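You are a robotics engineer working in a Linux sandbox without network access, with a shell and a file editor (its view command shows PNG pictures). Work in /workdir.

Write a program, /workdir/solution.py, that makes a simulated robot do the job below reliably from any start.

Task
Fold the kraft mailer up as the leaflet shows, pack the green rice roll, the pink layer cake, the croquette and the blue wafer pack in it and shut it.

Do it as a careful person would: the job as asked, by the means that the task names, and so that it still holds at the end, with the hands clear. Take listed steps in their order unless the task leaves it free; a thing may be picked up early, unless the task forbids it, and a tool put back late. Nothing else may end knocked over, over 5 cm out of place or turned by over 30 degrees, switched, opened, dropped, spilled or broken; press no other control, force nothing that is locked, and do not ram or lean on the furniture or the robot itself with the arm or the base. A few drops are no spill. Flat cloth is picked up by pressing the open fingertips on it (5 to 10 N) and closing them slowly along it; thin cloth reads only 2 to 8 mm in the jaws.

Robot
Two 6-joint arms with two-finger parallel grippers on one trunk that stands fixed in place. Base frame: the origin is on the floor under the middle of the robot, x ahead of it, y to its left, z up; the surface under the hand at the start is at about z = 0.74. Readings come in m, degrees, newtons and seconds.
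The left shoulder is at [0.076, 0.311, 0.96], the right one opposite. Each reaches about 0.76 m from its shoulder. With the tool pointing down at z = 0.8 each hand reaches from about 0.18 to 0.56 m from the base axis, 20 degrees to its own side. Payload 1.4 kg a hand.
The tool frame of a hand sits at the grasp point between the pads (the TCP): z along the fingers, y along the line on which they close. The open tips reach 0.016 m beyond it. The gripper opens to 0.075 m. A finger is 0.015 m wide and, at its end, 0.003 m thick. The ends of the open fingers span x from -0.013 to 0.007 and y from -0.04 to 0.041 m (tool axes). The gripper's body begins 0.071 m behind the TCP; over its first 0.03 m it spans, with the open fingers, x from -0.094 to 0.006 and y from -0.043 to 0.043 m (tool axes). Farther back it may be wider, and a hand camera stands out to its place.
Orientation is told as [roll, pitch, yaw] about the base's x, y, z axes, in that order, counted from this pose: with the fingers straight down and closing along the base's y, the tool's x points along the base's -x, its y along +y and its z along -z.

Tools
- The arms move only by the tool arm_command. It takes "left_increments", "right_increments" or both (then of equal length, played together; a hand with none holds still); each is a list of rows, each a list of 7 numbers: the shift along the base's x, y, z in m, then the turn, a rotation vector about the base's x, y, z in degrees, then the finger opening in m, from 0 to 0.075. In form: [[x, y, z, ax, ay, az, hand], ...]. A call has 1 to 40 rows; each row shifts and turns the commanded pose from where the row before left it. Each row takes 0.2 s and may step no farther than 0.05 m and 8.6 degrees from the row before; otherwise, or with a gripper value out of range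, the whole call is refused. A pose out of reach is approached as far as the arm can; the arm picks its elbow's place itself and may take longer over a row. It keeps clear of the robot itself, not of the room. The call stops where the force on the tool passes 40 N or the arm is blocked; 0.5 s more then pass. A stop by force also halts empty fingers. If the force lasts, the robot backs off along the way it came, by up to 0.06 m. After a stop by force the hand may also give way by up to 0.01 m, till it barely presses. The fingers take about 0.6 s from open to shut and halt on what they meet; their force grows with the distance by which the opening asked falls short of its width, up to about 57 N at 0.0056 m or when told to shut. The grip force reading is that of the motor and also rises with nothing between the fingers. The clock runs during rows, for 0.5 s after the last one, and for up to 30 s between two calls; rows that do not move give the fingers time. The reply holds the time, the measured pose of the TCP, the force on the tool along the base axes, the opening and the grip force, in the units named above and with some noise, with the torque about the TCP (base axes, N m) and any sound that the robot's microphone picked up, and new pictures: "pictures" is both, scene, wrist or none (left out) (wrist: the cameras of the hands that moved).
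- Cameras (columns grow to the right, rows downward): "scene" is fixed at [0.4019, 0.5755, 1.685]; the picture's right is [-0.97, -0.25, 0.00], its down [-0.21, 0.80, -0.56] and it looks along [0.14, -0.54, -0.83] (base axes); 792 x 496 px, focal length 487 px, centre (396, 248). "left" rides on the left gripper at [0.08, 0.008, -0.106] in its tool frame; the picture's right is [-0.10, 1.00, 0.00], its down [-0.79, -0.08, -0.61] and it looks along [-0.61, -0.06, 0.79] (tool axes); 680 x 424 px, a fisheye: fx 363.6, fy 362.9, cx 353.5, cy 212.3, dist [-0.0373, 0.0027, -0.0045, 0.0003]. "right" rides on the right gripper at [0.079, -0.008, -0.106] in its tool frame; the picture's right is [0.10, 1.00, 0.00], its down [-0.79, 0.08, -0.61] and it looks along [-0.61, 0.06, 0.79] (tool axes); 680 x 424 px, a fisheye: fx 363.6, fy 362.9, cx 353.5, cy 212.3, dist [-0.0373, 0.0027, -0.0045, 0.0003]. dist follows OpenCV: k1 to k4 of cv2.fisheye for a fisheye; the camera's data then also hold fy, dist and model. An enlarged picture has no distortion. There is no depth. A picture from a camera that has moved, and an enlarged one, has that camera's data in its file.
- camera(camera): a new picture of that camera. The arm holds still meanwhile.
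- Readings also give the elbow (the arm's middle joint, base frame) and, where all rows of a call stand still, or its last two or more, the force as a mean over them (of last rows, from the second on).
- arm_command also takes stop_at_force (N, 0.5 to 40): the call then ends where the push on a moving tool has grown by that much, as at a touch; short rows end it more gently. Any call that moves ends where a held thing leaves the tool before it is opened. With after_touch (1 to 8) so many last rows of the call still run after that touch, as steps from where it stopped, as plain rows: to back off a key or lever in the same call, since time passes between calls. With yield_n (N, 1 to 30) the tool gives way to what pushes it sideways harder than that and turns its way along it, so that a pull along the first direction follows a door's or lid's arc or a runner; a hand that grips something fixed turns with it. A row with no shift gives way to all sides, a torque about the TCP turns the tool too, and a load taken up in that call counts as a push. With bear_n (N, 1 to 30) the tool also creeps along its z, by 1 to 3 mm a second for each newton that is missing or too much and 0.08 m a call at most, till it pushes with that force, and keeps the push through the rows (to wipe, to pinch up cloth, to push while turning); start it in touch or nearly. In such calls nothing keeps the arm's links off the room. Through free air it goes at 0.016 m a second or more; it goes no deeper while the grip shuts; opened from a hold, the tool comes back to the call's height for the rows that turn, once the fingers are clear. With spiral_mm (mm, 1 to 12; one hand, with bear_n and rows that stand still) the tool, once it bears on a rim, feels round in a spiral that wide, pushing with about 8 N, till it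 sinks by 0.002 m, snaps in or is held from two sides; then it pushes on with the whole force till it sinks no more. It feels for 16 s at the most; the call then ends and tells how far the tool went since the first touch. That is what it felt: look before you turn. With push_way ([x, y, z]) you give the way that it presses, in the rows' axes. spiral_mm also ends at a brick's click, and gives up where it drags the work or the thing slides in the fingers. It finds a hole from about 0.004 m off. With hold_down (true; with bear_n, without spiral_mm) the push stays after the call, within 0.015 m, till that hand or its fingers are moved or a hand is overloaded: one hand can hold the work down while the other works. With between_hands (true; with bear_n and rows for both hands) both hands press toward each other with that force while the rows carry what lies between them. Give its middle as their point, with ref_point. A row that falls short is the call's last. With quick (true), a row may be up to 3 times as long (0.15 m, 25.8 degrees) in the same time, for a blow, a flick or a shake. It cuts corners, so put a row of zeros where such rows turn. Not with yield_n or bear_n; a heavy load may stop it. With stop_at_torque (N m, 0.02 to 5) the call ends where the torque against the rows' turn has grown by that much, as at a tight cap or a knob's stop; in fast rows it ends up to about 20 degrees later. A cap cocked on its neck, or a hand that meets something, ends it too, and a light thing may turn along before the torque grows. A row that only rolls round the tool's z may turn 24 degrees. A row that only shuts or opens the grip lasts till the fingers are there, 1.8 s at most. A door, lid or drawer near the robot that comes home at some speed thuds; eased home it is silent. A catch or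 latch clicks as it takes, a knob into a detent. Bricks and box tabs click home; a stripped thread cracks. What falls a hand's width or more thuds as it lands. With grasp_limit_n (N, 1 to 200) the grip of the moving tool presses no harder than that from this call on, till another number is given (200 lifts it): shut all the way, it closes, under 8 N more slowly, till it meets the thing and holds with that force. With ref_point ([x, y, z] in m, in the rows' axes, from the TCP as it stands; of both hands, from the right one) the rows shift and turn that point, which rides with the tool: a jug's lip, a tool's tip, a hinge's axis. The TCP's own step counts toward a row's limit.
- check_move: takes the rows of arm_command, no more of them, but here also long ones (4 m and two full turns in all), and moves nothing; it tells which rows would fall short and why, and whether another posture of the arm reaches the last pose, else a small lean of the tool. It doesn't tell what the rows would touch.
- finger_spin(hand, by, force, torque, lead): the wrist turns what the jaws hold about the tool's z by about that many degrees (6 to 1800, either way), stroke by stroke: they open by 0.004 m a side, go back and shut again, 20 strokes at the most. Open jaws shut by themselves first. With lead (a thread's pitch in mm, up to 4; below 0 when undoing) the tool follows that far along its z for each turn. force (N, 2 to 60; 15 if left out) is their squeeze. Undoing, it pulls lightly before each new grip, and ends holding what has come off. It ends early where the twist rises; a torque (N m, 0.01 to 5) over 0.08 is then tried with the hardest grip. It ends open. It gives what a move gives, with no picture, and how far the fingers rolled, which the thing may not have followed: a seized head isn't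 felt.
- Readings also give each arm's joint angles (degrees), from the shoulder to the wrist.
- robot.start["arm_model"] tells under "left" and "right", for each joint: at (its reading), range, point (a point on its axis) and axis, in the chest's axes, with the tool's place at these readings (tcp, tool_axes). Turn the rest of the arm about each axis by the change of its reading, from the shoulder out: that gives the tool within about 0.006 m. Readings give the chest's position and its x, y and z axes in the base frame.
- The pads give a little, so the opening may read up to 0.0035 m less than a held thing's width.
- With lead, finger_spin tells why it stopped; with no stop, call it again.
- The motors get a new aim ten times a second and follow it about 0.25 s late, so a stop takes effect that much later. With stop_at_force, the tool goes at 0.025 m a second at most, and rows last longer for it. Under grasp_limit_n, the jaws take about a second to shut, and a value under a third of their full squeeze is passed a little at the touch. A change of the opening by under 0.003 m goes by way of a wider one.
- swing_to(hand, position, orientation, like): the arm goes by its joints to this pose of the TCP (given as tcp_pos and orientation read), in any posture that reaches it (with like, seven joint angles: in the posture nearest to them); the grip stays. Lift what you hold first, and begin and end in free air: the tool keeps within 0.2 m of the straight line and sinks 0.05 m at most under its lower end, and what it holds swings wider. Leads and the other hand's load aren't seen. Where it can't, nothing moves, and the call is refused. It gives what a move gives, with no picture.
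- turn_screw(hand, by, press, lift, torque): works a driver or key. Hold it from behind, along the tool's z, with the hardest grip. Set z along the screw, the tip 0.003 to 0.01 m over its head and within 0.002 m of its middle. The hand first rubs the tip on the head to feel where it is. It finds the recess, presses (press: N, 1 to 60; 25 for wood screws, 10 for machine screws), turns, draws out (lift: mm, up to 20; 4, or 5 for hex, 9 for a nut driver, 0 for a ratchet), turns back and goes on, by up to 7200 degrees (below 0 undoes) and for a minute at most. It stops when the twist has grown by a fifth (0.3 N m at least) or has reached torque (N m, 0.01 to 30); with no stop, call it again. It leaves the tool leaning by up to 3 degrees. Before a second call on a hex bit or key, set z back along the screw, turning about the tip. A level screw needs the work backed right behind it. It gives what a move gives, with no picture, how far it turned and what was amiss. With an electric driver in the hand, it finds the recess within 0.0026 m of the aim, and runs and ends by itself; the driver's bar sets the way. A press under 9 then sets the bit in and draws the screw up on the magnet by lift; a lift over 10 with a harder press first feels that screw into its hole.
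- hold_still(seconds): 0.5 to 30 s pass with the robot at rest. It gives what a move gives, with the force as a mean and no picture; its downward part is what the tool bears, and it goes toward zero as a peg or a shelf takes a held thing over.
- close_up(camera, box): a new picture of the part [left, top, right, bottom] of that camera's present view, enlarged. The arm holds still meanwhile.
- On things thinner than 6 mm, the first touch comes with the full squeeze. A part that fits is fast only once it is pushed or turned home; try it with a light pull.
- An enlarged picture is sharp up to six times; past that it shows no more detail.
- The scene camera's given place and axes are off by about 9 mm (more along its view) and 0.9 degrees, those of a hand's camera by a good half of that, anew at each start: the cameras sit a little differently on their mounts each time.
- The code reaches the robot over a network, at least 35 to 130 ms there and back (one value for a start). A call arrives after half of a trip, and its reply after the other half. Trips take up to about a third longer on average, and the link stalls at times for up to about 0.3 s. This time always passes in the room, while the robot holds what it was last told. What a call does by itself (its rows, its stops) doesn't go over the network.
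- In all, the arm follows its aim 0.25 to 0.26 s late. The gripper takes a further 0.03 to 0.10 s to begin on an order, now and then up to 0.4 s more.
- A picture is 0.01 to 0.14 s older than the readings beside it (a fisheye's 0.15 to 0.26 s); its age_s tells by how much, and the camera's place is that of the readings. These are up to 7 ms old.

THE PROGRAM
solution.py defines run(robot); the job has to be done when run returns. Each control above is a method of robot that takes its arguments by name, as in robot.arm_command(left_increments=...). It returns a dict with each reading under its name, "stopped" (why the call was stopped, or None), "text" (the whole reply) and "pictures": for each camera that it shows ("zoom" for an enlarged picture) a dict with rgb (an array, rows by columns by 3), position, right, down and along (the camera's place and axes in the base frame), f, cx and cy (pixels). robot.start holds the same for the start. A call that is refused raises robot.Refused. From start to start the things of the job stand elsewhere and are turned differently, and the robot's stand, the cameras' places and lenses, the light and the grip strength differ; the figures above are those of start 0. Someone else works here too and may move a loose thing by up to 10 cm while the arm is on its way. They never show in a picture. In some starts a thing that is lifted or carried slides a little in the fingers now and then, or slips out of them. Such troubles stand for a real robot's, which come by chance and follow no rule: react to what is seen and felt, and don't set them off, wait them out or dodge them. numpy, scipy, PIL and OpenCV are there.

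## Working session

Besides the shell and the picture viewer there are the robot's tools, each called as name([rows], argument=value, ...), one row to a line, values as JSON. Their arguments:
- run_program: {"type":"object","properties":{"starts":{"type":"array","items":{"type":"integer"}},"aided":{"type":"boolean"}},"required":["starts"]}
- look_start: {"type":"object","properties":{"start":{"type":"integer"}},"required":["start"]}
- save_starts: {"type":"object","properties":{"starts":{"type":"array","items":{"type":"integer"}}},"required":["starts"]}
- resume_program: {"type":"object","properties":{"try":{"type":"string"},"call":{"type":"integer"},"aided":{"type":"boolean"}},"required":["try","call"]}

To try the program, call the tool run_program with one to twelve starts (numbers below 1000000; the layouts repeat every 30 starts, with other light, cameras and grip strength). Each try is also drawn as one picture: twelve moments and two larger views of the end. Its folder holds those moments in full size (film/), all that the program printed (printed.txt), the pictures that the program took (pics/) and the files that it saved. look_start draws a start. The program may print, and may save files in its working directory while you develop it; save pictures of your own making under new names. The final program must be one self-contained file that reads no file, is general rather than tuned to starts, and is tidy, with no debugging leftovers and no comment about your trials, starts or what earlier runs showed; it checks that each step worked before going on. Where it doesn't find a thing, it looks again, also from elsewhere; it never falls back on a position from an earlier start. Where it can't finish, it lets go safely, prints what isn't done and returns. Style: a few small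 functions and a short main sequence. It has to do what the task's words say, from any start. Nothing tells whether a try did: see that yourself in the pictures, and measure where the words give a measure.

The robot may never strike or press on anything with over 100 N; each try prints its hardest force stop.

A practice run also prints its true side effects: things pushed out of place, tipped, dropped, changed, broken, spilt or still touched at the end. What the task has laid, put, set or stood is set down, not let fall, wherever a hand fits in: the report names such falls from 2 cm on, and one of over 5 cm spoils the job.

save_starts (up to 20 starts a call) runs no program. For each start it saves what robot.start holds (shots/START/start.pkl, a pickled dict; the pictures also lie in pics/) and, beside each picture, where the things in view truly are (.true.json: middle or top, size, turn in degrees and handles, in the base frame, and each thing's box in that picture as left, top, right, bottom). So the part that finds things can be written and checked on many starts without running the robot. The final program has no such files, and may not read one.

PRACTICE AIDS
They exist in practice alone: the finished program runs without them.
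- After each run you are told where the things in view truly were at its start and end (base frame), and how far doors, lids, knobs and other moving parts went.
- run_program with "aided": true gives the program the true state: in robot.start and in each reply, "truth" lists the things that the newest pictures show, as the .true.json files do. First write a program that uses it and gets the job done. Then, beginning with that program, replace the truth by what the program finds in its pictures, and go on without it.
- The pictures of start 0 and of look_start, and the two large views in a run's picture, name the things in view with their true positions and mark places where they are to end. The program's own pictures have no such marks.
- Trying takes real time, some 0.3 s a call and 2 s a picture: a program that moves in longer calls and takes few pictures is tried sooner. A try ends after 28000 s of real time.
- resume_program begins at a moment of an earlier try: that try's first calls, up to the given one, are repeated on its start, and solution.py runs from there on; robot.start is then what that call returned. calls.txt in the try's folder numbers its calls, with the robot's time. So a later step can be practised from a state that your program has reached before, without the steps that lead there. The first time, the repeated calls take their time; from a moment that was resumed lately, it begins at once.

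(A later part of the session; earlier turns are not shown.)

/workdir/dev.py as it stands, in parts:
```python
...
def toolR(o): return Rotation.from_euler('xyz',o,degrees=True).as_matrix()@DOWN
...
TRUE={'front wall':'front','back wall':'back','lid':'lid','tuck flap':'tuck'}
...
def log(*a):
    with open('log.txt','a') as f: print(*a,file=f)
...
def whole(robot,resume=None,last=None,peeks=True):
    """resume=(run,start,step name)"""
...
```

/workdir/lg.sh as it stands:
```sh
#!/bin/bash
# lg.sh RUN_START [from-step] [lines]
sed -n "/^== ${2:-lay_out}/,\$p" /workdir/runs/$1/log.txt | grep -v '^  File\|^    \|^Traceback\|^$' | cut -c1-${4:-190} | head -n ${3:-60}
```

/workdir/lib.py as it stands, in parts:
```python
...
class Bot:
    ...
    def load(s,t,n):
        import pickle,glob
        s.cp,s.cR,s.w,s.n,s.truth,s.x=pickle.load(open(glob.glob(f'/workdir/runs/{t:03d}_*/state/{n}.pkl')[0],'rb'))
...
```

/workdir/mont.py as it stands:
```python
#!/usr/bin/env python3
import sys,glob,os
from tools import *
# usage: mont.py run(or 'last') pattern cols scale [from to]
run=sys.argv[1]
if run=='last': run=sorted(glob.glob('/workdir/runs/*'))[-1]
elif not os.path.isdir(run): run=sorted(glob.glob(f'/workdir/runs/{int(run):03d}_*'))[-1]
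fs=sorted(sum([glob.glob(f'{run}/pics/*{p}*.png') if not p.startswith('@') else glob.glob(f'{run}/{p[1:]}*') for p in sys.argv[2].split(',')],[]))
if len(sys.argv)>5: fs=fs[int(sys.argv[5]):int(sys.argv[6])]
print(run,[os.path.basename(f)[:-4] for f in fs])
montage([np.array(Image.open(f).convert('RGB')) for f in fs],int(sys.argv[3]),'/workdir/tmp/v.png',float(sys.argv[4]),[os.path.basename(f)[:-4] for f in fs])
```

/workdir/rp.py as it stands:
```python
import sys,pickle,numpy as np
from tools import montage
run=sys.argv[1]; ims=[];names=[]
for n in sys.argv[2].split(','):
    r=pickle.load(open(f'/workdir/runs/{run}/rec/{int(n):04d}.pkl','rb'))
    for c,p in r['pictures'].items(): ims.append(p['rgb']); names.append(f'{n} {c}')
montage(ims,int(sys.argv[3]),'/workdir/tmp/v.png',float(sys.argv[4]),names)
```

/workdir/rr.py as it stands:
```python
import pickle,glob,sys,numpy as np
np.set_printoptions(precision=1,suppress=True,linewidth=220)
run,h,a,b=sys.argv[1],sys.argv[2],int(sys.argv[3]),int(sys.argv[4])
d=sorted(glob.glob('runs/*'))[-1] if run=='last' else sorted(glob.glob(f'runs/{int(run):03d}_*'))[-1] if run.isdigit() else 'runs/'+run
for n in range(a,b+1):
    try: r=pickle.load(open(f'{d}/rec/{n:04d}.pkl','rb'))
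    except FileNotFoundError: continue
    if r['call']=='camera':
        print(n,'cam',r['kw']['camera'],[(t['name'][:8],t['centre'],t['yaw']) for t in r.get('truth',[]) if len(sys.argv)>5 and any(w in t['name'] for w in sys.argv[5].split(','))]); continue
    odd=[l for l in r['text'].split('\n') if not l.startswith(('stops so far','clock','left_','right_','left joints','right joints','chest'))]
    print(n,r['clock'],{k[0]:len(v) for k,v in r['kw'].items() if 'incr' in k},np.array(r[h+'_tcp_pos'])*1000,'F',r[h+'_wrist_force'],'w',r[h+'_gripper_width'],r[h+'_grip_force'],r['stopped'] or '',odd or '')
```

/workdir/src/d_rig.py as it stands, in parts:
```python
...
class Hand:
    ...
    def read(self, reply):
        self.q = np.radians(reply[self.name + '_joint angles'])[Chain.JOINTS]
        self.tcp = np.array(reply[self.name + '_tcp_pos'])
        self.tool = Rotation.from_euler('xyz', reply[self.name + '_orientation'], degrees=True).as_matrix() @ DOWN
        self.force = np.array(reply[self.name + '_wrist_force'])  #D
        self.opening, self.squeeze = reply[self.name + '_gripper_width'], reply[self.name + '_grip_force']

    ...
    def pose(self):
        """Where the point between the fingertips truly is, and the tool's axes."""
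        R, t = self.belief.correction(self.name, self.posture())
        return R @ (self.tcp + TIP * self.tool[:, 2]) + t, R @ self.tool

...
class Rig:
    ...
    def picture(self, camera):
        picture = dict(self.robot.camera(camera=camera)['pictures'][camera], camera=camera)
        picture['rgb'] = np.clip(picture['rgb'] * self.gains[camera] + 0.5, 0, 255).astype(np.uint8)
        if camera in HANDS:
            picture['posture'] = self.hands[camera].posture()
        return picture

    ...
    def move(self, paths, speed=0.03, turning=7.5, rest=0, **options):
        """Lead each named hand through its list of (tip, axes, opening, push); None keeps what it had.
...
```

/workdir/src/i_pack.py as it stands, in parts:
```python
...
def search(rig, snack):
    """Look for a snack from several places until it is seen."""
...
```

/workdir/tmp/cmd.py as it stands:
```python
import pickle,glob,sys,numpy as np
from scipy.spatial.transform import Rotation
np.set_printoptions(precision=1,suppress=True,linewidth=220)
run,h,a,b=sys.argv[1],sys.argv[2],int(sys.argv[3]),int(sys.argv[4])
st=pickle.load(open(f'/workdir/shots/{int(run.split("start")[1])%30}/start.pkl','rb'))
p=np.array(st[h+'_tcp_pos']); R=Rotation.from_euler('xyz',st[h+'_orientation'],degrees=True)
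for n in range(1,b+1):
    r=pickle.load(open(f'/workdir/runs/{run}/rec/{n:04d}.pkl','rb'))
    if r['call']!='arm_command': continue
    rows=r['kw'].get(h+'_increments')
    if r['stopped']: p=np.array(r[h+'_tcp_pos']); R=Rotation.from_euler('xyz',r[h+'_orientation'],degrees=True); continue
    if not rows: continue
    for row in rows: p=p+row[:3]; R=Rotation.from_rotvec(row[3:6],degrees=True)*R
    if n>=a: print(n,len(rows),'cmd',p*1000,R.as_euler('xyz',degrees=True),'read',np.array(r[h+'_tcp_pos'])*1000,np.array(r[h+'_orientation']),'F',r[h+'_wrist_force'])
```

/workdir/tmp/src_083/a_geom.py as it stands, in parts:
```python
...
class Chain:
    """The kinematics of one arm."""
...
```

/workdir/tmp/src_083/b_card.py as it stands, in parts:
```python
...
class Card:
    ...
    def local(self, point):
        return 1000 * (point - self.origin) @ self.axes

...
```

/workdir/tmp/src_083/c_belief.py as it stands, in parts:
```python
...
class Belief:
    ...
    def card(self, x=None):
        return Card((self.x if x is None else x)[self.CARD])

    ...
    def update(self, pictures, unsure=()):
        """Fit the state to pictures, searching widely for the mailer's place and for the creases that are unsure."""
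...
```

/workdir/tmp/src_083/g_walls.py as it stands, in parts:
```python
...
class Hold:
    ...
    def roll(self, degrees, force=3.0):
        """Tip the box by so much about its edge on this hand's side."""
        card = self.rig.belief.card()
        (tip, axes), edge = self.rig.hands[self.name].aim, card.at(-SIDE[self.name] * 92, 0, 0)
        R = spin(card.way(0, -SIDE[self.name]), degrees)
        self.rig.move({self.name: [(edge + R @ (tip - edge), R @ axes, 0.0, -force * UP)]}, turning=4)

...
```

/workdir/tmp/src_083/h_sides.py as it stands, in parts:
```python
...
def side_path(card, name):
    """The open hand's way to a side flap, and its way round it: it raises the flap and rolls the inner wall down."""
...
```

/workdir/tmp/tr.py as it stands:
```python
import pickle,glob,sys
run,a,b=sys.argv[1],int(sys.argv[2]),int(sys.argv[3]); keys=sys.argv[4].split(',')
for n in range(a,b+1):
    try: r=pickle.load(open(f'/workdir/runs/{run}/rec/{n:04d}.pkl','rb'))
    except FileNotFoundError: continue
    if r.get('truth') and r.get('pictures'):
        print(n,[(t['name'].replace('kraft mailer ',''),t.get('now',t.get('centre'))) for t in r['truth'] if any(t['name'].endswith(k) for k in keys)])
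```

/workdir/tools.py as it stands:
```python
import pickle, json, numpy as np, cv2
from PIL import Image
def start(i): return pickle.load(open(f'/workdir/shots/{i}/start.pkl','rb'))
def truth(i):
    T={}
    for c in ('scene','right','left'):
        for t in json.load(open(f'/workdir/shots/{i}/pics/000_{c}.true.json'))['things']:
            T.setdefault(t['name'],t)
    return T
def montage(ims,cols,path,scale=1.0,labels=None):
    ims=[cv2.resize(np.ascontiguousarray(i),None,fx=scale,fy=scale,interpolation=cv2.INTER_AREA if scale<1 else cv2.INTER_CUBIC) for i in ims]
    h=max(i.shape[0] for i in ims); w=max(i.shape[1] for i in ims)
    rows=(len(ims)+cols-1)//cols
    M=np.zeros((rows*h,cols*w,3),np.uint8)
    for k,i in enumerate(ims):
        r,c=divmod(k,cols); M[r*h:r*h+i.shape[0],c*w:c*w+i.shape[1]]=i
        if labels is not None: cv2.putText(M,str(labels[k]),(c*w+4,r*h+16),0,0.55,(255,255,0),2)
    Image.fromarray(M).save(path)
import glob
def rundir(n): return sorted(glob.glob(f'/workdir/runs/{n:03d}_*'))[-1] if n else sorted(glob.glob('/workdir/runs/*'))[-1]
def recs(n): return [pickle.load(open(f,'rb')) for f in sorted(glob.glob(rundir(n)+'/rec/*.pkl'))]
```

```bash
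cd /workdir; grep -n "press_on(holder, card.at(3[04] \* side, 2" tmp/src_080/g_walls.py src/g_walls.py; grep -n -A22 "^def raise_front" tmp/src_080/g_walls.py; grep -n -A4 "^def front_hold" tmp/src_080/g_walls.py;  python rr.py 084_start0 right 78 82 | cut -c1-420; python rr.py 084_start0 right 98 101 | cut -c1-420; ls runs/084_start0/film; python mont.py runs/084_start0 @film/08,@film/09,@film/10,@ov/0079 2 0.8
```

```text
src/g_walls.py:268:    rig.press_on(holder, card.at(34 * side, 26, 1.6), tool_axes(slanted(card, holder, 30, 18), card.way(side, 0)), 25)
247:def raise_front(rig):
248-    """Square the mailer, bend its front wall so far that it stands upright by itself, and take hold of it again."""
249-    name, holder, side = rig.lid_hand, rig.front_hand, SIDE[rig.lid_hand]
250-    x, y, bearing = rig.station(0.25, 0.42)
251-    hold = front_hold(rig, name).take()
252-    hold.bend({'front': 90})
253-    hold.carry(x, y, bearing - 90)
254-    card = rig.look(holder, unsure=['front', 'back'])
255-    if not card.near(x, y, bearing - 90):
256-        raise Failed('the mailer could not be set square')
257-    rig.press_on(holder, card.at(40 * side, 30, 1.6), tool_axes(slanted(card, holder, 30, 18), card.way(side, 0)), 18)
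258-    for force in (15, 19, 23):
259-        flatten_front(rig, name, force)
260-        card = rig.look(name, unsure=['front'])
261-        rig.move({name: [(*hold.pose(card), 0.04)]})
262-        hold.shut()
263-        hold.bend({'front': 90})
264-        if card.angle['front'] > 86:
265-            break
266-    rig.lift_off(holder)
267-    rig.park(holder)
268-    if card.angle['front'] < 80:
269-        raise Failed('the front wall did not stay up')
140:def front_hold(rig, name):
141-    u = -SIDE[name]
142-    return Hold(rig, name, 'front', (u * 66, -100), (u * 0.47, -1), (u, 0))
143-
144-
78 168.1 {'l': 13} [ 368.2 -259.5  968.9] F [-1.2, 0.9, -0.9] w 0.075 0.0  
79 cam right []
80 170.2 {'r': 6} [453.1 -31.1 852. ] F [-6.3, -3.5, 0.0] w 0.0 44.4  
81 171.5 {'r': 2} [478.9  -9.3 820.8] F [-3.3, -2.0, -0.8] w 0.0 0.1 stopped in row 2 (right hand): the force on the tool passed its limit at 40 N (the readings are from after the stop); the commanded pose is now the measured one ['stopped in row 2 (right hand): the force on the tool passed its limit at 40 N (the readings are from after the stop); the commanded pose is now the measured one']
82 172.8 {'l': 3} [478.2  -9.6 820.2] F [1.3, -0.2, -1.2] w 0.0 0.1  
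98 198.3 {'r': 6} [452.  -35.2 856.4] F [-4.1, -3.6, 0.3] w 0.0 43.5  
99 199.3 {'r': 2} [470.7  -8.8 822. ] F [-4.8, -7.1, 17.6] w 0.0 43.7  
100 200.9 {'r': 5} [479.3   2.4 820.2] F [-8.8, -11.7, 19.9] w 0.0 43.7  
101 202.6 {'r': 5} [463.1 -24.9 762.1] F [-1.7, -2.1, 1.8] w 0.0 0.0 stopped in row 5 (right hand): the force on the tool passed its limit at 41 N (the readings are from after the stop); the commanded pose is now the measured one ['stopped in row 5 (right hand): the force on the tool passed its limit at 41 N (the readings are from after the stop); the commanded pose is now the measured one']
00_0s.png
01_18s.png
02_36s.png
03_55s.png
04_76s.png
05_98s.png
06_114s.png
07_138s.png
08_165s.png
09_193s.png
10_227s.png
11_243s.png
runs/084_start0 ['08_165s', '09_193s', '10_227s', '0079_right']
```

View /workdir/tmp/v.png

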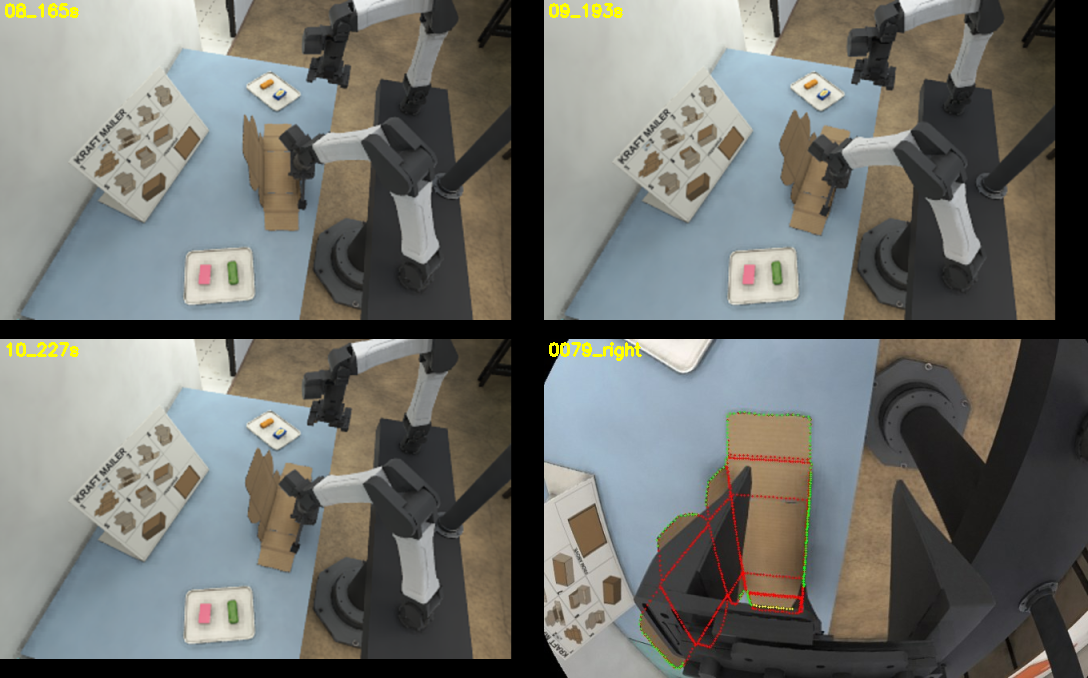

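```bash
cd /workdir; cat > tmp/clear.py <<'E'
import sys,pickle,glob,re,numpy as np
sys.path.insert(0,'/workdir')
from dev import *
from scipy.spatial import cKDTree
def box(x,y,z,s=0.006):
    g=np.stack(np.meshgrid(*[np.linspace(a,b,2+int((b-a)/s)) for a,b in (x,y,z)],indexing='ij'),-1).reshape(-1,3)
    m=np.zeros(len(g),bool)
    for k,(a,b) in enumerate((x,y,z)): m|=np.isclose(g[:,k],a)|np.isclose(g[:,k],b)
    return g[m]
BODY=np.vstack([box((-0.094,0.006),(-0.043,0.043),(-0.101,-0.071)),box((-0.08,-0.008),(-0.036,0.036),(-0.2,-0.101)),box((0.062,0.1),(-0.022,0.022),(-0.13,-0.09))])
def fingers(w):
    out=[]
    for s in(-1,1):
        for z in np.linspace(0.016,-0.071,16):
            t=(0.016-z)/0.087
            for x in np.linspace(-0.009-0.04*t,0.006,4):
                for y in (w/2,w/2+0.003+0.012*t): out.append((x,s*y,z))
    return np.array(out)
def cloud(p,R,w): return p+np.vstack([BODY,fingers(w)])@R.T
def gap(a,b): return cKDTree(a).query(b)[0].min()
if __name__=='__main__':
    for run in sys.argv[1:]:
        steps=[(int(m[2]),m[1]) for m in re.finditer(r'== (\w+) (\d+)',open(f'/workdir/runs/{run}/log.txt').read())]
        best={}
        for f in sorted(glob.glob(f'/workdir/runs/{run}/rec/*.pkl')):
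            n=int(f[-8:-4]); r=pickle.load(open(f,'rb'))
            if r['call']=='camera': continue
            g=gap(*[cloud(np.array(r[h+'_tcp_pos']),toolR(r[h+'_orientation']),r[h+'_gripper_width']) for h in HANDS])
            st=[s for k,s in steps if k<n][-1]
            if g<best.get(st,(1,))[0]: best[st]=(g,n,bool(r['stopped']))
        print(run,' '.join('%s %.0f@%d%s'%(s,1000*g,n,'!'*x) for s,(g,n,x) in best.items() if g<0.07))
E
python - <<'E'
import pickle,numpy as np
from dev import *
s=pickle.load(open('shots/0/start.pkl','rb')); c=Chain(s['arm_model']['left'],np.array(s['chest position']))
print(((c.points-c.tcp)@c.tool*1000).round(), (c.axes@c.tool).round(2))
E
python tmp/clear.py 084_start0 084_start11 084_start25 084_start29 084_start22 080_start3 080_start8 080_start0
```

```text
[[ 271. -219.   29.]
 [ 254. -208.  -12.]
 [ 164. -143. -251.]
 [ -44.    1. -240.]
 [ -76.   22. -166.]
 [ -44.   -0. -131.]] [[ 0.  -0.   1. ]
 [ 0.6  0.8  0. ]
 [ 0.6  0.8  0. ]
 [ 0.6  0.8  0. ]
 [-0.8  0.6  0. ]
 [ 0.   0.  -1. ]]
084_start0 lay_out 61@7 crease_front 46@28 raise_back 45@51 raise_front 1@81!
084_start11 lay_out 66@7 crease_front 49@36 raise_back 40@59 raise_front 8@102 first_ears 9@126 second_ears 9@148 first_side 41@157 tuck_in 29@382 shut_lid 39@404
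084_start25 lay_out 58@16 crease_front 45@39 raise_back 29@62 raise_front 0@105 first_ears 1@130 second_ears 10@151 first_side 40@160
084_start29 crease_front 63@39 raise_back 44@59 raise_front 1@110!
084_start22 lay_out 69@14 crease_front 48@47 raise_back 43@67 raise_front 1@118
080_start3 crease_front 55@29 raise_back 43@54 raise_front 19@119 first_ears 15@130 second_ears 11@150 first_side 53@158 tuck_in 26@335 shut_lid 38@343
080_start8 lay_out 55@23 crease_front 48@47 raise_back 38@67 raise_front 2@104 first_ears 1@116 second_ears 12@137 first_side 47@145 tuck_in 21@346 shut_lid 39@358
080_start0 lay_out 60@7 crease_front 47@28 raise_back 49@51 raise_front 16@133 first_ears 21@143 second_ears 36@164
```

```bash
cd /workdir; cat reach.py; ./lg.sh 084_start25 turn_round 75 210
```

```text
"""kinematic dry run of the steps at a given room"""
import dev,sys
from dev import *
start=pickle.load(open('/workdir/shots/0/start.pkl','rb'))
class Fake:
    Refused=KeyError; start=start; seen={}; n=0
    def reply(s):
        r={'text':'heard: click, click','stopped':None}
        for h,H in s.rig.hands.items():
            q=H.chain.inverse(*H.told,H.aim_q)[0]; full=np.zeros(7); full[Chain.JOINTS]=np.degrees(q)
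            r.update({h+'_joint angles':full,h+'_tcp_pos':H.told[0],h+'_orientation':Rotation.from_matrix(H.told[1]@DOWN).as_euler('xyz',degrees=True),h+'_wrist_force':np.zeros(3),h+'_grip_force':20,h+'_gripper_width':max(H.told_opening,s.w)})
        return r
    def arm_command(s,**k): return s.reply()
    def hold_still(s,**k): return s.reply()
dev.log=lambda *a:None; dev.peek=lambda *a:None
Rig.look=lambda s,*a,**k:s.belief.card(); Rig.picture=lambda s,c:None; Belief.update=lambda *a:None; Snack.find=lambda *a:None
W={}; Hand.STIFFNESS=Hand.STIFFNESS*1e6
def st(self,*a):
    r=dev._steer(self,*a); P=self.chain.forward(self.aim_q)[2]; d=np.linalg.norm(P[3]-P[1]); w=W.setdefault((NOW[0],self.name[0]),[0,0,None])
    if self.miss>w[0]: w[0]=self.miss; w[2]=np.degrees(self.aim_q).round().astype(int).tolist()
    w[1]=max(w[1],d); return r
Hand.steer=st; NOW=['']
_exp=Belief.expect
Belief.expect=lambda s,c,a,g:_exp(s,c,{('front',25):42}.get((c,a),a),g)
def dry(room,edge=0.26,last=None):
    W.clear(); f=Fake(); f.w=0.006; rig=Rig(f); f.rig=rig; rig.room=room
    x,y,b=rig.station(0.245,0.38); side=1 if y>-0.031 else -1; rig.lid_hand,rig.front_hand=HANDS[::side]; b=90*side-90; c=Card(np.r_[0,0,np.radians(b),np.zeros(16)])
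    rig.belief.x[54:57]=[*(np.array([max(x,edge+0.1),y-0.03*side])-c.at(*HUB,0)[:2]),np.radians(b)]
    NOW[0]='pre'; rig.park(*HANDS)
    for step in STEPS[1:]:
        NOW[0]=step.__name__
        if step.__name__=='pack':
            for s in SNACKS:
                NOW[0]='place '+s.name[:5]; f.w=0.028; rig.move({s.hand:[(np.array([0.4,SIDE[s.hand]*0.35,0.82]),tool_axes(UP,-AHEAD),0.0)]}); place(rig,s); f.w=0.006; rig.park(s.hand)
        else:
            try: step(rig)
            except Failed as e: print(step.__name__,e); break
        if step.__name__==last: break
    print('room',room,'y %.2f %.2f %.2f'%(y,rig.station(0.25,0.42)[1],rig.station(0.17,0.42)[1]),'edge',edge)
    for k,w in W.items():
        if w[0]>0.004 or w[1]>0.497: print('   ',k,'%.3f %.3f'%tuple(w[:2]),w[2] if w[0]>0.004 else '')
if __name__=='__main__':
    for room in eval(sys.argv[1]): dry(room[:2],*room[2:])
== turn_round 69
71 l68 0.68>0.72 JUMP {'y': 22, 'yaw': -6} E(365,-27,172) T-E(-3,-30,5) front 31/41
take left front [ 0.3 -1.   2.2]
78 r203 0.99 E(410,-169,240) T-E(-4,-12,-1) front 76/77
83 l170 r207 0.99 E(419,-173,241) T-E(-3,-12,-2)
== raise_front 83
  ! 84  right hand out of reach, approached as far as the arm can: row 9 (row 9: the arm would meet the robot's body; short by 0.008 m and
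85 r116 0.97 E(421,-172,241) T-E(-5,-13,-2) front 46/46 back 84/84
  ! 86  right hand out of reach, approached as far as the arm can: row 1 (row 1: the arm would meet the robot's body; short by 0.005 m and
  ! 87  right hand out of reach, approached as far as the arm can: row 2 (row 2: the arm would meet the robot's body; short by 0.009 m and
RETRY raise_front a hand could not get to where it is needed
  ! 91  right hand out of reach, approached as far as the arm can: row 3 (row 3: the arm would meet the robot's body; short by 0.005 m and
96 l192 r162 s165 0.94 E(420,-173,241) T-E(-4,-12,-2)
98 r112 0.97 E(420,-173,241) T-E(-4,-12,-2)
take right front [ 2.6 -3.3 -1.1]
103 l202 0.99 E(403,-161,255) T-E(-4,-11,-2) front 88/90 back 81/83
  ! 104  left hand out of reach, approached as far as the arm can: row 6 (row 6: the arm would meet the other arm; short by 0.022 m and 3.0
110 peek E(403,-161,255) T-E(-2,-21,-3) front 164/90 feL -79/0 feR -79/1 | tip [72. -1. 19.] aim [64.  5. 25.] F [ 1. -6. 16.]
115 l187 r171 0.98 E(402,-169,253) T-E(-1,-14,-1) feL -45/-44 feR -45/-44
== first_ears 115
117 r156 0.99 E(402,-169,253) T-E(-1,-14,-1) front 97/99
take right front [ 2.3 -1.1 -1. ]
121 l174 0.99 E(401,-174,252) T-E(-4,-9,-1) front 90/91
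125 peek E(401,-174,252) T-E(-5,-15,-3) back 69/82 beL 166/-10 | tip [-57.  58.  21.] aim [-55.  52.  16.] F [-1. -3.  0.]
127 l154 1.00 E(402,-177,252) T-E(-6,-11,-2) beL 97/89
131 peek E(402,-177,252) T-E(-6,-10,-2) feL 172/-44 beL 97/89 | tip [-48. -50.  30.] aim [-55. -48.  27.] F [3. 6. 3.]
133 l130 1.00 E(402,-178,252) T-E(-6,-9,-2) feL 97/89 beL 97/88
137 l206 r150 0.97 E(399,-178,252) T-E(-3,-9,-2) feL 97/89
== second_ears 137
139 l163 1.00 E(399,-180,252) T-E(-3,-7,-2) feL 97/88 beL 97/89
take left front [ 1.8 -3.2  3.8]
143 r141 0.94 E(398,-177,252) T-E(-5,-9,-2) feL 97/88 beL 97/89
  MISS 143 right 0.006 [ -23.    9.  119.   42.   66. -118.]
147 peek E(398,-177,252) T-E(-2,-2,-0) back 47/70 feL 97/88 beL 97/89 beR 172/-10 | tip [59. 67. 20.] aim [55. 58. 17.] F [ 1. -2.  1.]
  MISS 147 right 0.007 [ -22.    7.  148.    7.   49. -118.]
149 r199 0.99 E(397,-174,253) T-E(-2,-6,-1) feL 97/88 beR 101/89
  MISS 149 right 0.004 [ -24.   -3.  147.   22.   51. -118.]
153 peek E(397,-174,253) T-E(-1,-7,-2) feL 97/88 feR 171/-45 beR 101/89 | tip [ 62. -48.  26.] aim [ 55. -47.  26.] F [ 1.  3. -0.]
155 r131 0.99 E(397,-174,253) T-E(-2,-7,-2) feL 97/88 feR 96/89 beR 101/88
== first_side 155
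157 r103 0.99 E(400,-173,253) T-E(-5,-8,-2) feL 97/88 beR 101/88
take right back ear R [ 0.3 -2.8  0.6]
163 l149 0.99 E(399,-170,253) T-E(-3,-13,-2) back 92/92 beR 90/90
  ! 168 stopped in row 23 (left hand): the held thing left the tool; the commanded pose is now the 
170 peek E(399,-170,253) T-E(-7,-16,1) feL 90/88 beL 90/98 oL 90/0 tL 42/-1 iL 130/2 beR 92/90 | tip [-78. -12.  18.] aim [-89. -15.  13.] F [ 5.  6. -0.] rolled
174 peek E(399,-170,253) T-E(-5,-14,-1) beL 90/98 oL 90/0 tL 55/-1 iL 125/2 | tip [-82. -10.  12.] aim [-89. -15.  10.] F [ 1.  1. 15.] 0.0059 0
178 peek E(399,-170,253) T-E(-5,-14,-1) beL 90/98 oL 90/0 tL 55/-1 iL 124/2 | tip [-82. -10.  11.] aim [-89. -15.  10.] F [ 0. -2. 17.] 0.0059 0
183 peek E(399,-170,253) T-E(-8,-10,-2) beL 90/98 oL 90/0 tL 56/-1 iL 124/2 beR 88/90 | tip [-84. -14.   9.] aim [-89. -15.  10.] F [-1. -4. 23.] 0.0058 0
187 peek E(399,-170,253) T-E(-10,-8,-2) beL 90/98 oL 90/0 tL 56/-1 iL 123/2 | tip [-86. -18.   6.] aim [-89. -15.  10.] F [-0. -3. 26.] 0.0057 0
191 l126 s123 0.82>0.90 JUMP {'outer L': 45} E(384,-181,252) T-E(-7,-17,-1) back 81/91
RETRY first_side the tabs of the left wall did not click home
200 l128 r63 s217 0.91 E(383,-186,252) T-E(-6,-12,-1) oL 52/56 tL 31/18 iL 73/34
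202 r94 0.95 E(383,-187,251) T-E(-6,-11,-0)
take right back ear R [0.2 2.2 1.6]
207 l128 1.00 E(383,-186,252) T-E(-5,-7,-1) tilt1 back 91/91 beL 90/97 beR 91/90
210 peek E(383,-186,252) T-E(-4,-17,-3) tilt4 feL 98/85 beL 99/97 oL 78/56 tL -10/17 iL 124/34 beR 94/90 oR 4/0 | tip [-61. -10.  57.] aim [-89. -15.  13.] F [-12.  -6.  12.] rolled
212 peek E(383,-186,252) T-E(-3,-19,-4) feL 112/85 beL 112/97 oL 83/56 tL -7/17 iL 122/34 oR 1/0 | tip [-60.  -8.  47.] aim [-89. -15.  13.] F [-5. -4.  8.] 0.0482 0
214 peek E(383,-186,252) T-E(-3,-19,-4) feL 111/85 beL 111/97 oL 83/56 tL -7/17 iL 123/34 | tip [-60.  -8.  47.] aim [-89. -15.  13.] F [-4. -5.  9.] 0.0471 0
217 peek E(383,-186,252) T-E(-2,-21,-5) feL 107/85 beL 107/97 oL 84/56 tL -8/17 iL 126/34 | tip [-61.  -5.  47.] aim [-89. -15.  13.] F [-1.  1.  8.] 0.0427 0
219 peek E(383,-186,252) T-E(-1,-23,-5) feL 105/85 beL 105/97 oL 84/56 tL -12/17 iL 131/34 | tip [-61.  -2.  48.] aim [-89. -15.  13.] F [-2. -0.  9.] 0.0377 0
223 l78 s143 0.92 E(379,-200,254) T-E(-5,-10,-1) back 76/91 feL 96/85
RETRY first_side the tabs of the left wall did not click home
232 l151 r106 s217 0.92 E(379,-201,255) T-E(-5,-9,-2) feL 96/84 oL 51/52 tL 5/15 iL 78/34
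234 r103 0.98 E(381,-201,254) T-E(-7,-9,-1)
take right back ear R [-0.8  0.3 -0.4]
239 l125 0.99 E(385,-202,252) T-E(-5,-5,-2) tilt1 back 91/90 beL 96/96 beR 88/90
242 peek E(385,-202,252) T-E(-5,-19,-2) tilt4 feL 137/84 beL 138/96 oL 70/51 tL -3/12 iL 117/34 beR 93/90 oR 4/-1 | tip [-63. -13.  54.] aim [-89. -15.  13.] F [-9. -5. 10.] rolled
244 peek E(385,-202,252) T-E(-4,-19,-3) feL 138/84 beL 140/96 oL 70/51 tL 3/12 iL 111/34 beR 90/90 oR 0/-1 | tip [-68.  -8.  39.] aim [-89. -15.  13.] F [-3. -2.  6.] 0.0607 0
246 peek E(385,-202,252) T-E(-4,-19,-3) feL 138/84 beL 140/96 oL 70/51 tL 3/12 iL 111/34 | tip [-68.  -8.  39.] aim [-89. -15.  13.] F [-2. -1.  6.] 0.0605 0
249 peek E(385,-202,252) T-E(-3,-21,-4) tilt1 feL 138/84 beL 140/96 oL 71/51 tL 3/12 iL 111/34 beR 98/90 | tip [-67.  -6.  40.] aim [-89. -15.  13.] F [-2. -1.  6.] 0.0605 0
251 peek E(385,-202,252) T-E(-3,-21,-4) tilt1 feL 138/84 beL 140/96 oL 71/51 tL 3/12 iL 111/34 beR 98/90 | tip [-67.  -6.  40.] aim [-89. -15.  13.] F [-3. -2.  6.] 0.0601 0
255 l122 s75 0.80>0.89 JUMP {'outer L': 45} E(378,-224,254) T-E(-7,-13,-2) back 77/90 feL 94/86 beR 98/90 oR 4/-1
RETRY first_side the tabs of the left wall did not click home
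  ! 261  right hand out of reach, approached as far as the arm can: row 1 (row 1: the arm would meet the robot's body; short by 0.013 m and
  ! 262  right hand out of reach, approached as far as the arm can: row 1 (row 1: the arm would meet the robot's body; short by 0.015 m and
```

```bash
cd /workdir; python - <<'E'
import glob,re
for f in sorted(glob.glob('runs/0[678]*/log.txt')):
    L=open(f).read().split('\n')
    for i,l in enumerate(L):
        if l.endswith('rolled'):
            st=[x for x in L[:i] if x.startswith('==')][-1].split()[1]
            g=lambda l:' '.join(re.findall(r'(?:front|back|o[LR]|t[LR]|i[LR]) -?\d+(?=/)',l))
            nxt=[x for x in L[i+1:i+5] if 'peek' in x][:2]
            print(f[5:-8],st[:3],'LEFT' if 'left the tool' in L[i-1] else '    ',g(l),'|',re.search(r'tip (\[.*?\]) aim (\[.*?\]) F (\[.*?\])',l).expand(r'\1 \3').replace('.','').replace('  ',' '),'||',' ; '.join(g(x)+' '+' '.join(x.split()[-2:]) for x in nxt))
E
```

```text
081_start11 fir      oR 90 tR 67 iR 111 | [ 83 -16  9] [ 1 -2 1] || tR 68 iR 113 0.006 0 ; tR 68 iR 112 0.006 0
082_start11 fir      oR 90 tR 66 iR 108 | [ 80 -11 17] [ 1 -3 1] || tR 68 iR 112 0.0063 0 ; tR 68 iR 112 0.0059 0
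084_start11 fir      oR 89 tR 98 iR 68 | [ 75 -11 19] [ 4 -4 1] || oR 89 tR 96 iR 70 0.0166 0 ; oR 90 tR 89 iR 92 0.0063 2
084_start11 sec      oL 89 tL 88 iL 81 | [-81 -13 17] [-1 -2 2] || oL 90 tL 80 iL 100 0.0064 2 ; oL 90 tL 88 iL 92 0.006 4
084_start25 fir LEFT oL 90 tL 42 iL 130 | [-78 -12 18] [ 5 6 -0] || oL 90 tL 55 iL 125 0.0059 0 ; oL 90 tL 55 iL 124 0.0059 0
084_start25 fir      oL 78 tL -10 iL 124 oR 4 | [-61 -10 57] [-12 -6 12] || oL 83 tL -7 iL 122 oR 1 0.0482 0 ; oL 83 tL -7 iL 123 0.0471 0
084_start25 fir      oL 70 tL -3 iL 117 oR 4 | [-63 -13 54] [-9 -5 10] || oL 70 tL 3 iL 111 oR 0 0.0607 0 ; oL 70 tL 3 iL 111 0.0605 0
```

```bash
cd /workdir; python - <<'E'
import glob,re
for f in sorted(glob.glob('runs/0[678]*/log.txt')):
    L=open(f).read().split('\n'); st=''; out={}
    for i,l in enumerate(L):
        if l.startswith('=='): st=l.split()[1]
        if st in('first_side','second_side'):
            g=' '.join(re.findall(r'(?:front|back|t[LR]|i[LR]) -?\d+(?=/)',l))
            if 'peek' in l and g: out.setdefault(st,[]).append(g+' '+re.search(r'tip (\[.*?\])',l)[1].replace('.','').replace('  ',' '))
            if 'click' in l and l.startswith('  !'): out.setdefault(st,[]).append('CLICK')
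            if 'left the tool' in l: out.setdefault(st,[]).append('LEFT')
    for k,v in out.items(): print(f[5:-8],k[:3],' ; '.join(v[:5])[:170])
E
```

```text
079_start0 fir LEFT ; tR 85 iR 95 [ 90 -19  8] ; CLICK ; tR 88 iR 92 [ 91 -21  7]
079_start0 sec CLICK ; tL 88 iL 92 [-83 -16  8]
079_start29 fir CLICK ; tL 89 iL 92 [-83 -12 14]
079_start29 sec CLICK ; tR 90 iR 91 [ 83 -14 12]
080_start0 fir tR 69 iR 111 [ 87 -18  7] ; tR 70 iR 110 [ 87 -19  6] ; tR 71 iR 109 [ 88 -19  6] ; tR 72 iR 108 [ 91 -21  3] ; LEFT
080_start11 fir tR 69 iR 111 [ 81 -17 13] ; tR 70 iR 110 [ 82 -16 12] ; tR 71 iR 110 [ 81 -17 11] ; tR 72 iR 108 [ 82 -19  9] ; CLICK
080_start23 fir CLICK ; tL 89 iL 92 [-84 -14 13]
080_start23 sec CLICK ; tR 88 iR 92 [ 85 -14 10]
080_start25 fir tL 72 iL 108 [-82 -17 11] ; tL 73 iL 107 [-82 -17 10] ; tL 77 iL 103 [-81 -17  9] ; tL 84 iL 96 [-81 -18  7] ; CLICK
080_start3 fir CLICK ; tR 89 iR 92 [ 87 -13 12]
080_start3 sec CLICK ; tL 88 iL 92 [-84 -15 11]
080_start8 fir LEFT ; CLICK ; tL 89 iL 91 [-83 -14  4]
080_start8 sec LEFT ; CLICK ; tR 88 iR 92 [ 85 -13  7]
081_start11 fir tR 67 iR 111 [ 83 -16  9] ; tR 68 iR 113 [ 82 -18  7] ; tR 68 iR 112 [ 83 -18  6] ; tR 69 iR 111 [ 83 -18  5] ; tR 70 iR 110 [ 83 -19  4]
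082_start11 fir tR 66 iR 108 [ 80 -11 17] ; tR 68 iR 112 [ 81 -14 13] ; tR 68 iR 112 [ 81 -14 12] ; tR 69 iR 111 [ 81 -14 10] ; tR 70 iR 110 [ 81 -16  9]
084_start11 fir tR 98 iR 68 [ 75 -11 19] ; tR 96 iR 70 [ 75 -11 19] ; CLICK ; tR 89 iR 92 [ 81 -14 14]
084_start11 sec tL 88 iL 81 [-81 -13 17] ; tL 80 iL 100 [-87 -15 12] ; CLICK ; tL 88 iL 92 [-87 -15 10]
084_start25 fir LEFT ; tL 42 iL 130 [-78 -12 18] ; tL 55 iL 125 [-82 -10 12] ; tL 55 iL 124 [-82 -10 11] ; tL 56 iL 124 [-84 -14  9]
```

```bash
cd /workdir; K="front wall,back wall,left front ear,left back ear,left wall top,left inner wall"; python tmp/tr.py 084_start25 155 200 "$K" | cut -c1-250; python tmp/cmd.py 084_start25 left 164 171 | cut -c1-200 | head -50; python rr.py 084_start25 left 164 190 | cut -c1-200
```

```text
155 [('left front ear', 96.8), ('front wall', 90.9), ('left back ear', 96.9), ('left wall top', 0.3)]
157 [('left front ear', 96.8), ('front wall', 90.9), ('left back ear', 96.9), ('left wall top', 0.3)]
163 [('back wall', 91.5), ('front wall', 90.4), ('left back ear', 96.8)]
170 [('left inner wall', 130.4), ('left front ear', 90.1), ('left wall top', 41.9), ('left back ear', 90.1)]
174 [('left inner wall', 124.7), ('left front ear', 90.0), ('left wall top', 54.9), ('left back ear', 90.0)]
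178 [('left inner wall', 124.2), ('left front ear', 90.0), ('left wall top', 55.4), ('left back ear', 90.0)]
183 [('left inner wall', 123.8), ('left front ear', 89.9), ('left wall top', 55.9), ('left back ear', 89.9), ('front wall', 90.6)]
187 [('left inner wall', 123.2), ('left front ear', 89.9), ('left wall top', 56.5), ('left back ear', 89.9), ('front wall', 90.6)]
190 [('front wall', 90.6), ('back wall', 81.3)]
191 [('front wall', 90.6), ('back wall', 81.3)]
198 [('left wall top', 31.1), ('left inner wall', 72.6), ('left front ear', 89.3)]
199 [('left wall top', 31.1), ('left inner wall', 72.6), ('left front ear', 89.3)]
200 [('left wall top', 31.1), ('left inner wall', 72.6), ('left front ear', 89.3)]
164 13 cmd [460.5  25.6 761.1] [-33.6  -7.1 -19.4] read [464.   46.2 773. ] [-34.5  -4.5 -19.7] F [-3.6, 1.3, -0.2]
166 2 cmd [443.1 -15.8 753.5] [-38.8  -7.  -19.8] read [448.5   7.5 767. ] [-39.7  -4.4 -20. ] F [4.7, -1.7, 0.0]
169 1 cmd [ 397.1 -102.4  775.3] [ -1.1 -28.6 -19.7] read [ 397.6 -115.9  785.5] [ -3.9 -30.3 -18.6] F [4.2, -6.3, -0.4]
171 3 cmd [ 397.1 -102.4  775.3] [ -1.1 -28.6 -19.7] read [ 403.4 -112.6  783.7] [ -2.9 -30.9 -18.2] F [-0.3, 0.0, 0.5]
164 306.8 {'l': 13} [464.   46.2 773. ] F [-3.6, 1.3, -0.2] w 0.0 40.9  
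165 307.9 {'r': 3} [463.9  46.2 773. ] F [0.3, 0.2, 0.5] w 0.0 41.3  
166 308.9 {'l': 2} [448.5   7.5 767. ] F [4.7, -1.7, 0.0] w 0.0 40.6  
167 310.1 {'r': 3} [448.3   7.6 766.7] F [2.9, -0.3, 0.3] w 0.0 41.0  
168 315.7 {'l': 23} [ 396.2 -117.5  785.4] F [-5.1, 4.9, 1.0] w 0.0176 0.9 stopped in row 23 (left hand): the held thing left the tool; the commanded pose is now the measured one ['stopped in row 23 (
169 316.5 {'l': 1} [ 397.6 -115.9  785.5] F [4.2, -6.3, -0.4] w 0.0122 1.9  
170 cam scene []
171 318.9 {'l': 3} [ 403.4 -112.6  783.7] F [-0.3, 0.0, 0.5] w 0.0057 28.7  
172 319.8 {'l': 2} [ 403.5 -112.5  783.7] F [-1.1, 1.7, -0.4] w 0.0059 12.9  
173 321.4 {'l': 5} [ 401.  -113.4  779.1] F [0.5, -1.6, 15.0] w 0.0059 13.1  
174 cam scene []
175 323.1 {'l': 5} [ 403.7 -112.4  783.6] F [3.0, -5.3, -1.3] w 0.0057 31.8  
176 324.1 {'l': 2} [ 403.6 -112.4  783.5] F [0.1, -1.7, -0.8] w 0.0059 12.6  
177 325.9 {'l': 6} [ 400.4 -113.4  778.1] F [-2.3, 0.7, 17.0] w 0.0059 13.6  
178 cam scene []
179 327.8 {'l': 6} [ 404.2 -112.4  785. ] F [0.2, -2.3, -2.1] w 0.0054 32.3  
180 330.1 {'r': 8} [ 402.5 -110.   783.9] F [0.9, -2.0, -0.3] w 0.0053 31.0  
181 331.0 {'l': 2} [ 402.1 -109.4  784. ] F [0.1, -0.8, -1.1] w 0.0057 17.7  
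182 332.8 {'l': 6} [ 397.9 -110.2  776.2] F [-3.3, 1.6, 23.0] w 0.0058 18.5  
183 cam scene []
184 334.7 {'l': 6} [ 401.1 -108.3  783.5] F [0.2, -0.6, 1.3] w 0.0051 56.3  
185 335.7 {'l': 2} [ 400.9 -108.1  783.3] F [-0.2, 0.1, 0.3] w 0.0056 19.1  
186 337.7 {'l': 7} [ 394.7 -107.7  772.6] F [-2.5, 1.2, 26.2] w 0.0057 19.4  
187 cam scene []
188 341.0 {'l': 13} [ 392.8 -119.8  892.3] F [-1.6, 2.6, -2.7] w 0.0749 0.1  
189 344.0 {'l': 12} [361.4  62.1 969.6] F [-5.1, 3.7, -1.2] w 0.0749 0.2  
190 cam left []
```

```bash
cd /workdir; python rp.py 084_start25 163,170,174,187 2 0.9
```

```text
(no output)
```

View /workdir/tmp/v.png

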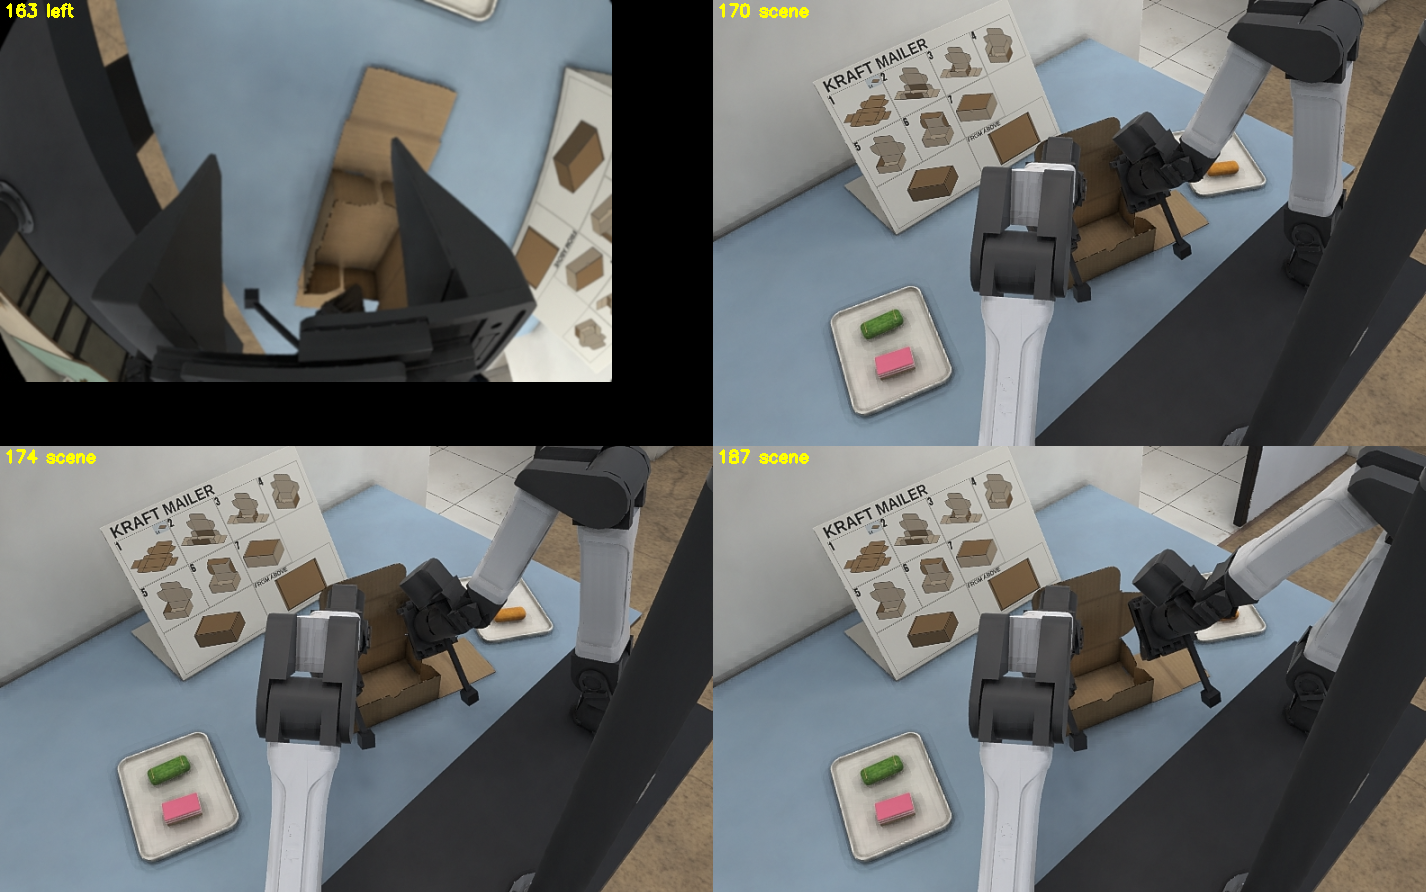

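```bash
cd /workdir; cat > tmp/rolls.py <<'E'
import glob,re,pickle,sys,os
for d in sorted(sum([glob.glob(f'/workdir/runs/{p}*') for p in sys.argv[1:]],[])):
    if not os.path.exists(d+'/log.txt') or '_side' not in open(d+'/log.txt').read(): continue
    T={}; done=set()
    for f in sorted(glob.glob(d+'/rec/*.pkl')):
        r=pickle.load(open(f,'rb'))
        if not(r.get('truth') and r.get('pictures')): continue
        N={t['name'].replace('kraft mailer ',''):t['now'] for t in r['truth'] if 'now' in t}
        for s in('left','right'):
            if s not in done and N.get(s+' inner wall',0)>50:
                done.add(s); print(d.split('/')[-1],f[-8:-4],s[0],len(done),'before: fe %s be %s front %s back %s'%tuple(T.get(k) for k in(s+' front ear',s+' back ear','front wall','back wall')),'| top %s inner %s back %s'%(N.get(s+' wall top'),N.get(s+' inner wall'),N.get('back wall')))
        T.update(N)
        if len(done)==2: break
E
python tmp/rolls.py 06 07 08
```

```text
079_start0 0190 r 1 before: fe 89.5 be 82.6 front 90.3 back 88.6 | top 85.2 inner 95.2 back None
079_start0 0207 l 2 before: fe 89.1 be 89.3 front 90.5 back 88.9 | top 88.1 inner 92.3 back None
079_start29 0154 l 1 before: fe 88.7 be 86.2 front 89.9 back 91.0 | top 88.8 inner 91.7 back None
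079_start29 0167 r 2 before: fe 86.7 be 91.2 front 87.4 back 91.1 | top 89.6 inner 90.8 back None
080_start0 0184 r 1 before: fe 96.8 be 93.6 front 79.1 back 90.3 | top 69.3 inner 110.9 back None
080_start11 0149 r 1 before: fe 96.0 be 100.6 front 91.5 back 86.7 | top 69.1 inner 111.0 back None
080_start23 0157 l 1 before: fe 93.0 be 101.0 front 90.3 back 88.7 | top 88.8 inner 91.7 back None
080_start23 0170 r 2 before: fe 96.3 be 91.0 front 91.2 back 88.8 | top 88.5 inner 92.0 back None
080_start25 0149 l 1 before: fe 96.0 be 99.9 front 91.3 back 87.0 | top 72.1 inner 108.2 back None
080_start3 0170 r 1 before: fe 96.7 be 101.1 front 90.6 back 88.1 | top 88.8 inner 91.6 back None
080_start3 0183 l 2 before: fe 96.4 be 92.3 front 91.2 back 88.3 | top 88.4 inner 92.0 back None
080_start8 0158 l 1 before: fe 96.0 be 98.2 front 90.6 back 87.5 | top 89.1 inner 91.3 back None
080_start8 0172 r 2 before: fe 96.3 be 90.7 front 91.0 back 87.3 | top 88.5 inner 92.0 back None
081_start11 0146 r 1 before: fe None be 100.6 front 91.3 back 87.0 | top 67.0 inner 110.9 back None
082_start11 0146 r 1 before: fe None be 100.6 front 91.9 back 85.7 | top 66.4 inner 108.4 back None
084_start11 0166 r 1 before: fe 96.2 be 101.0 front 90.3 back 91.6 | top 97.8 inner 67.5 back None
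084_start11 0182 l 2 before: fe 95.9 be 89.9 front 90.4 back 91.2 | top 87.8 inner 81.1 back None
084_start25 0170 l 1 before: fe 96.8 be 96.8 front 90.4 back 91.5 | top 41.9 inner 130.4 back None
```

```bash
cd /workdir; cat > solution.py <<'E'
import sys; sys.path.insert(0,'/workdir')
import dev
from dev import *
def both(rig,name,tag):
    T={}
    for c in (name,'scene',[h for h in HANDS if h!=name][0]):
        rig.picture(c); T.update(rig.robot.seen)
    H=rig.hands[name]; c=rig.belief.card(); m=T.get('kraft mailer',{})
    log(rig.robot.n,tag,{TRUE[n].replace(' ',''):t['now'] for n,t in T.items() if 'now' in t and (n.startswith(name) or n in('front wall','back wall','lid')) and 'wing' not in n},m.get('centre'),m.get('yaw'),m.get('tilt'),c.local(H.pose()[0]).round(),c.local(H.aim[0]).round(),(H.force@c.axes).round(),H.opening)
def roll_side(rig,name,holder):
    path=side_path(rig.belief.card(),name)
    rig.move({name: [(path[0][0] + UP * 0.08, *path[0][1:3]), path[0]]}, speed=0.04)
    holder.roll(9); rig.move({name: [path[1]]}); holder.roll(-9, 8)
    rig.move({name: path[1:6]}, speed=0.015); both(rig,name,5)
    for k in range(6,len(path)):
        rig.move({name:[path[k]]},speed=0.015); both(rig,name,k)
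    raise SystemError
dev.roll_side=roll_side
def run(robot): whole(robot,(84,25,'first_side'),'first_side')
E
```

```text
(no output)
```

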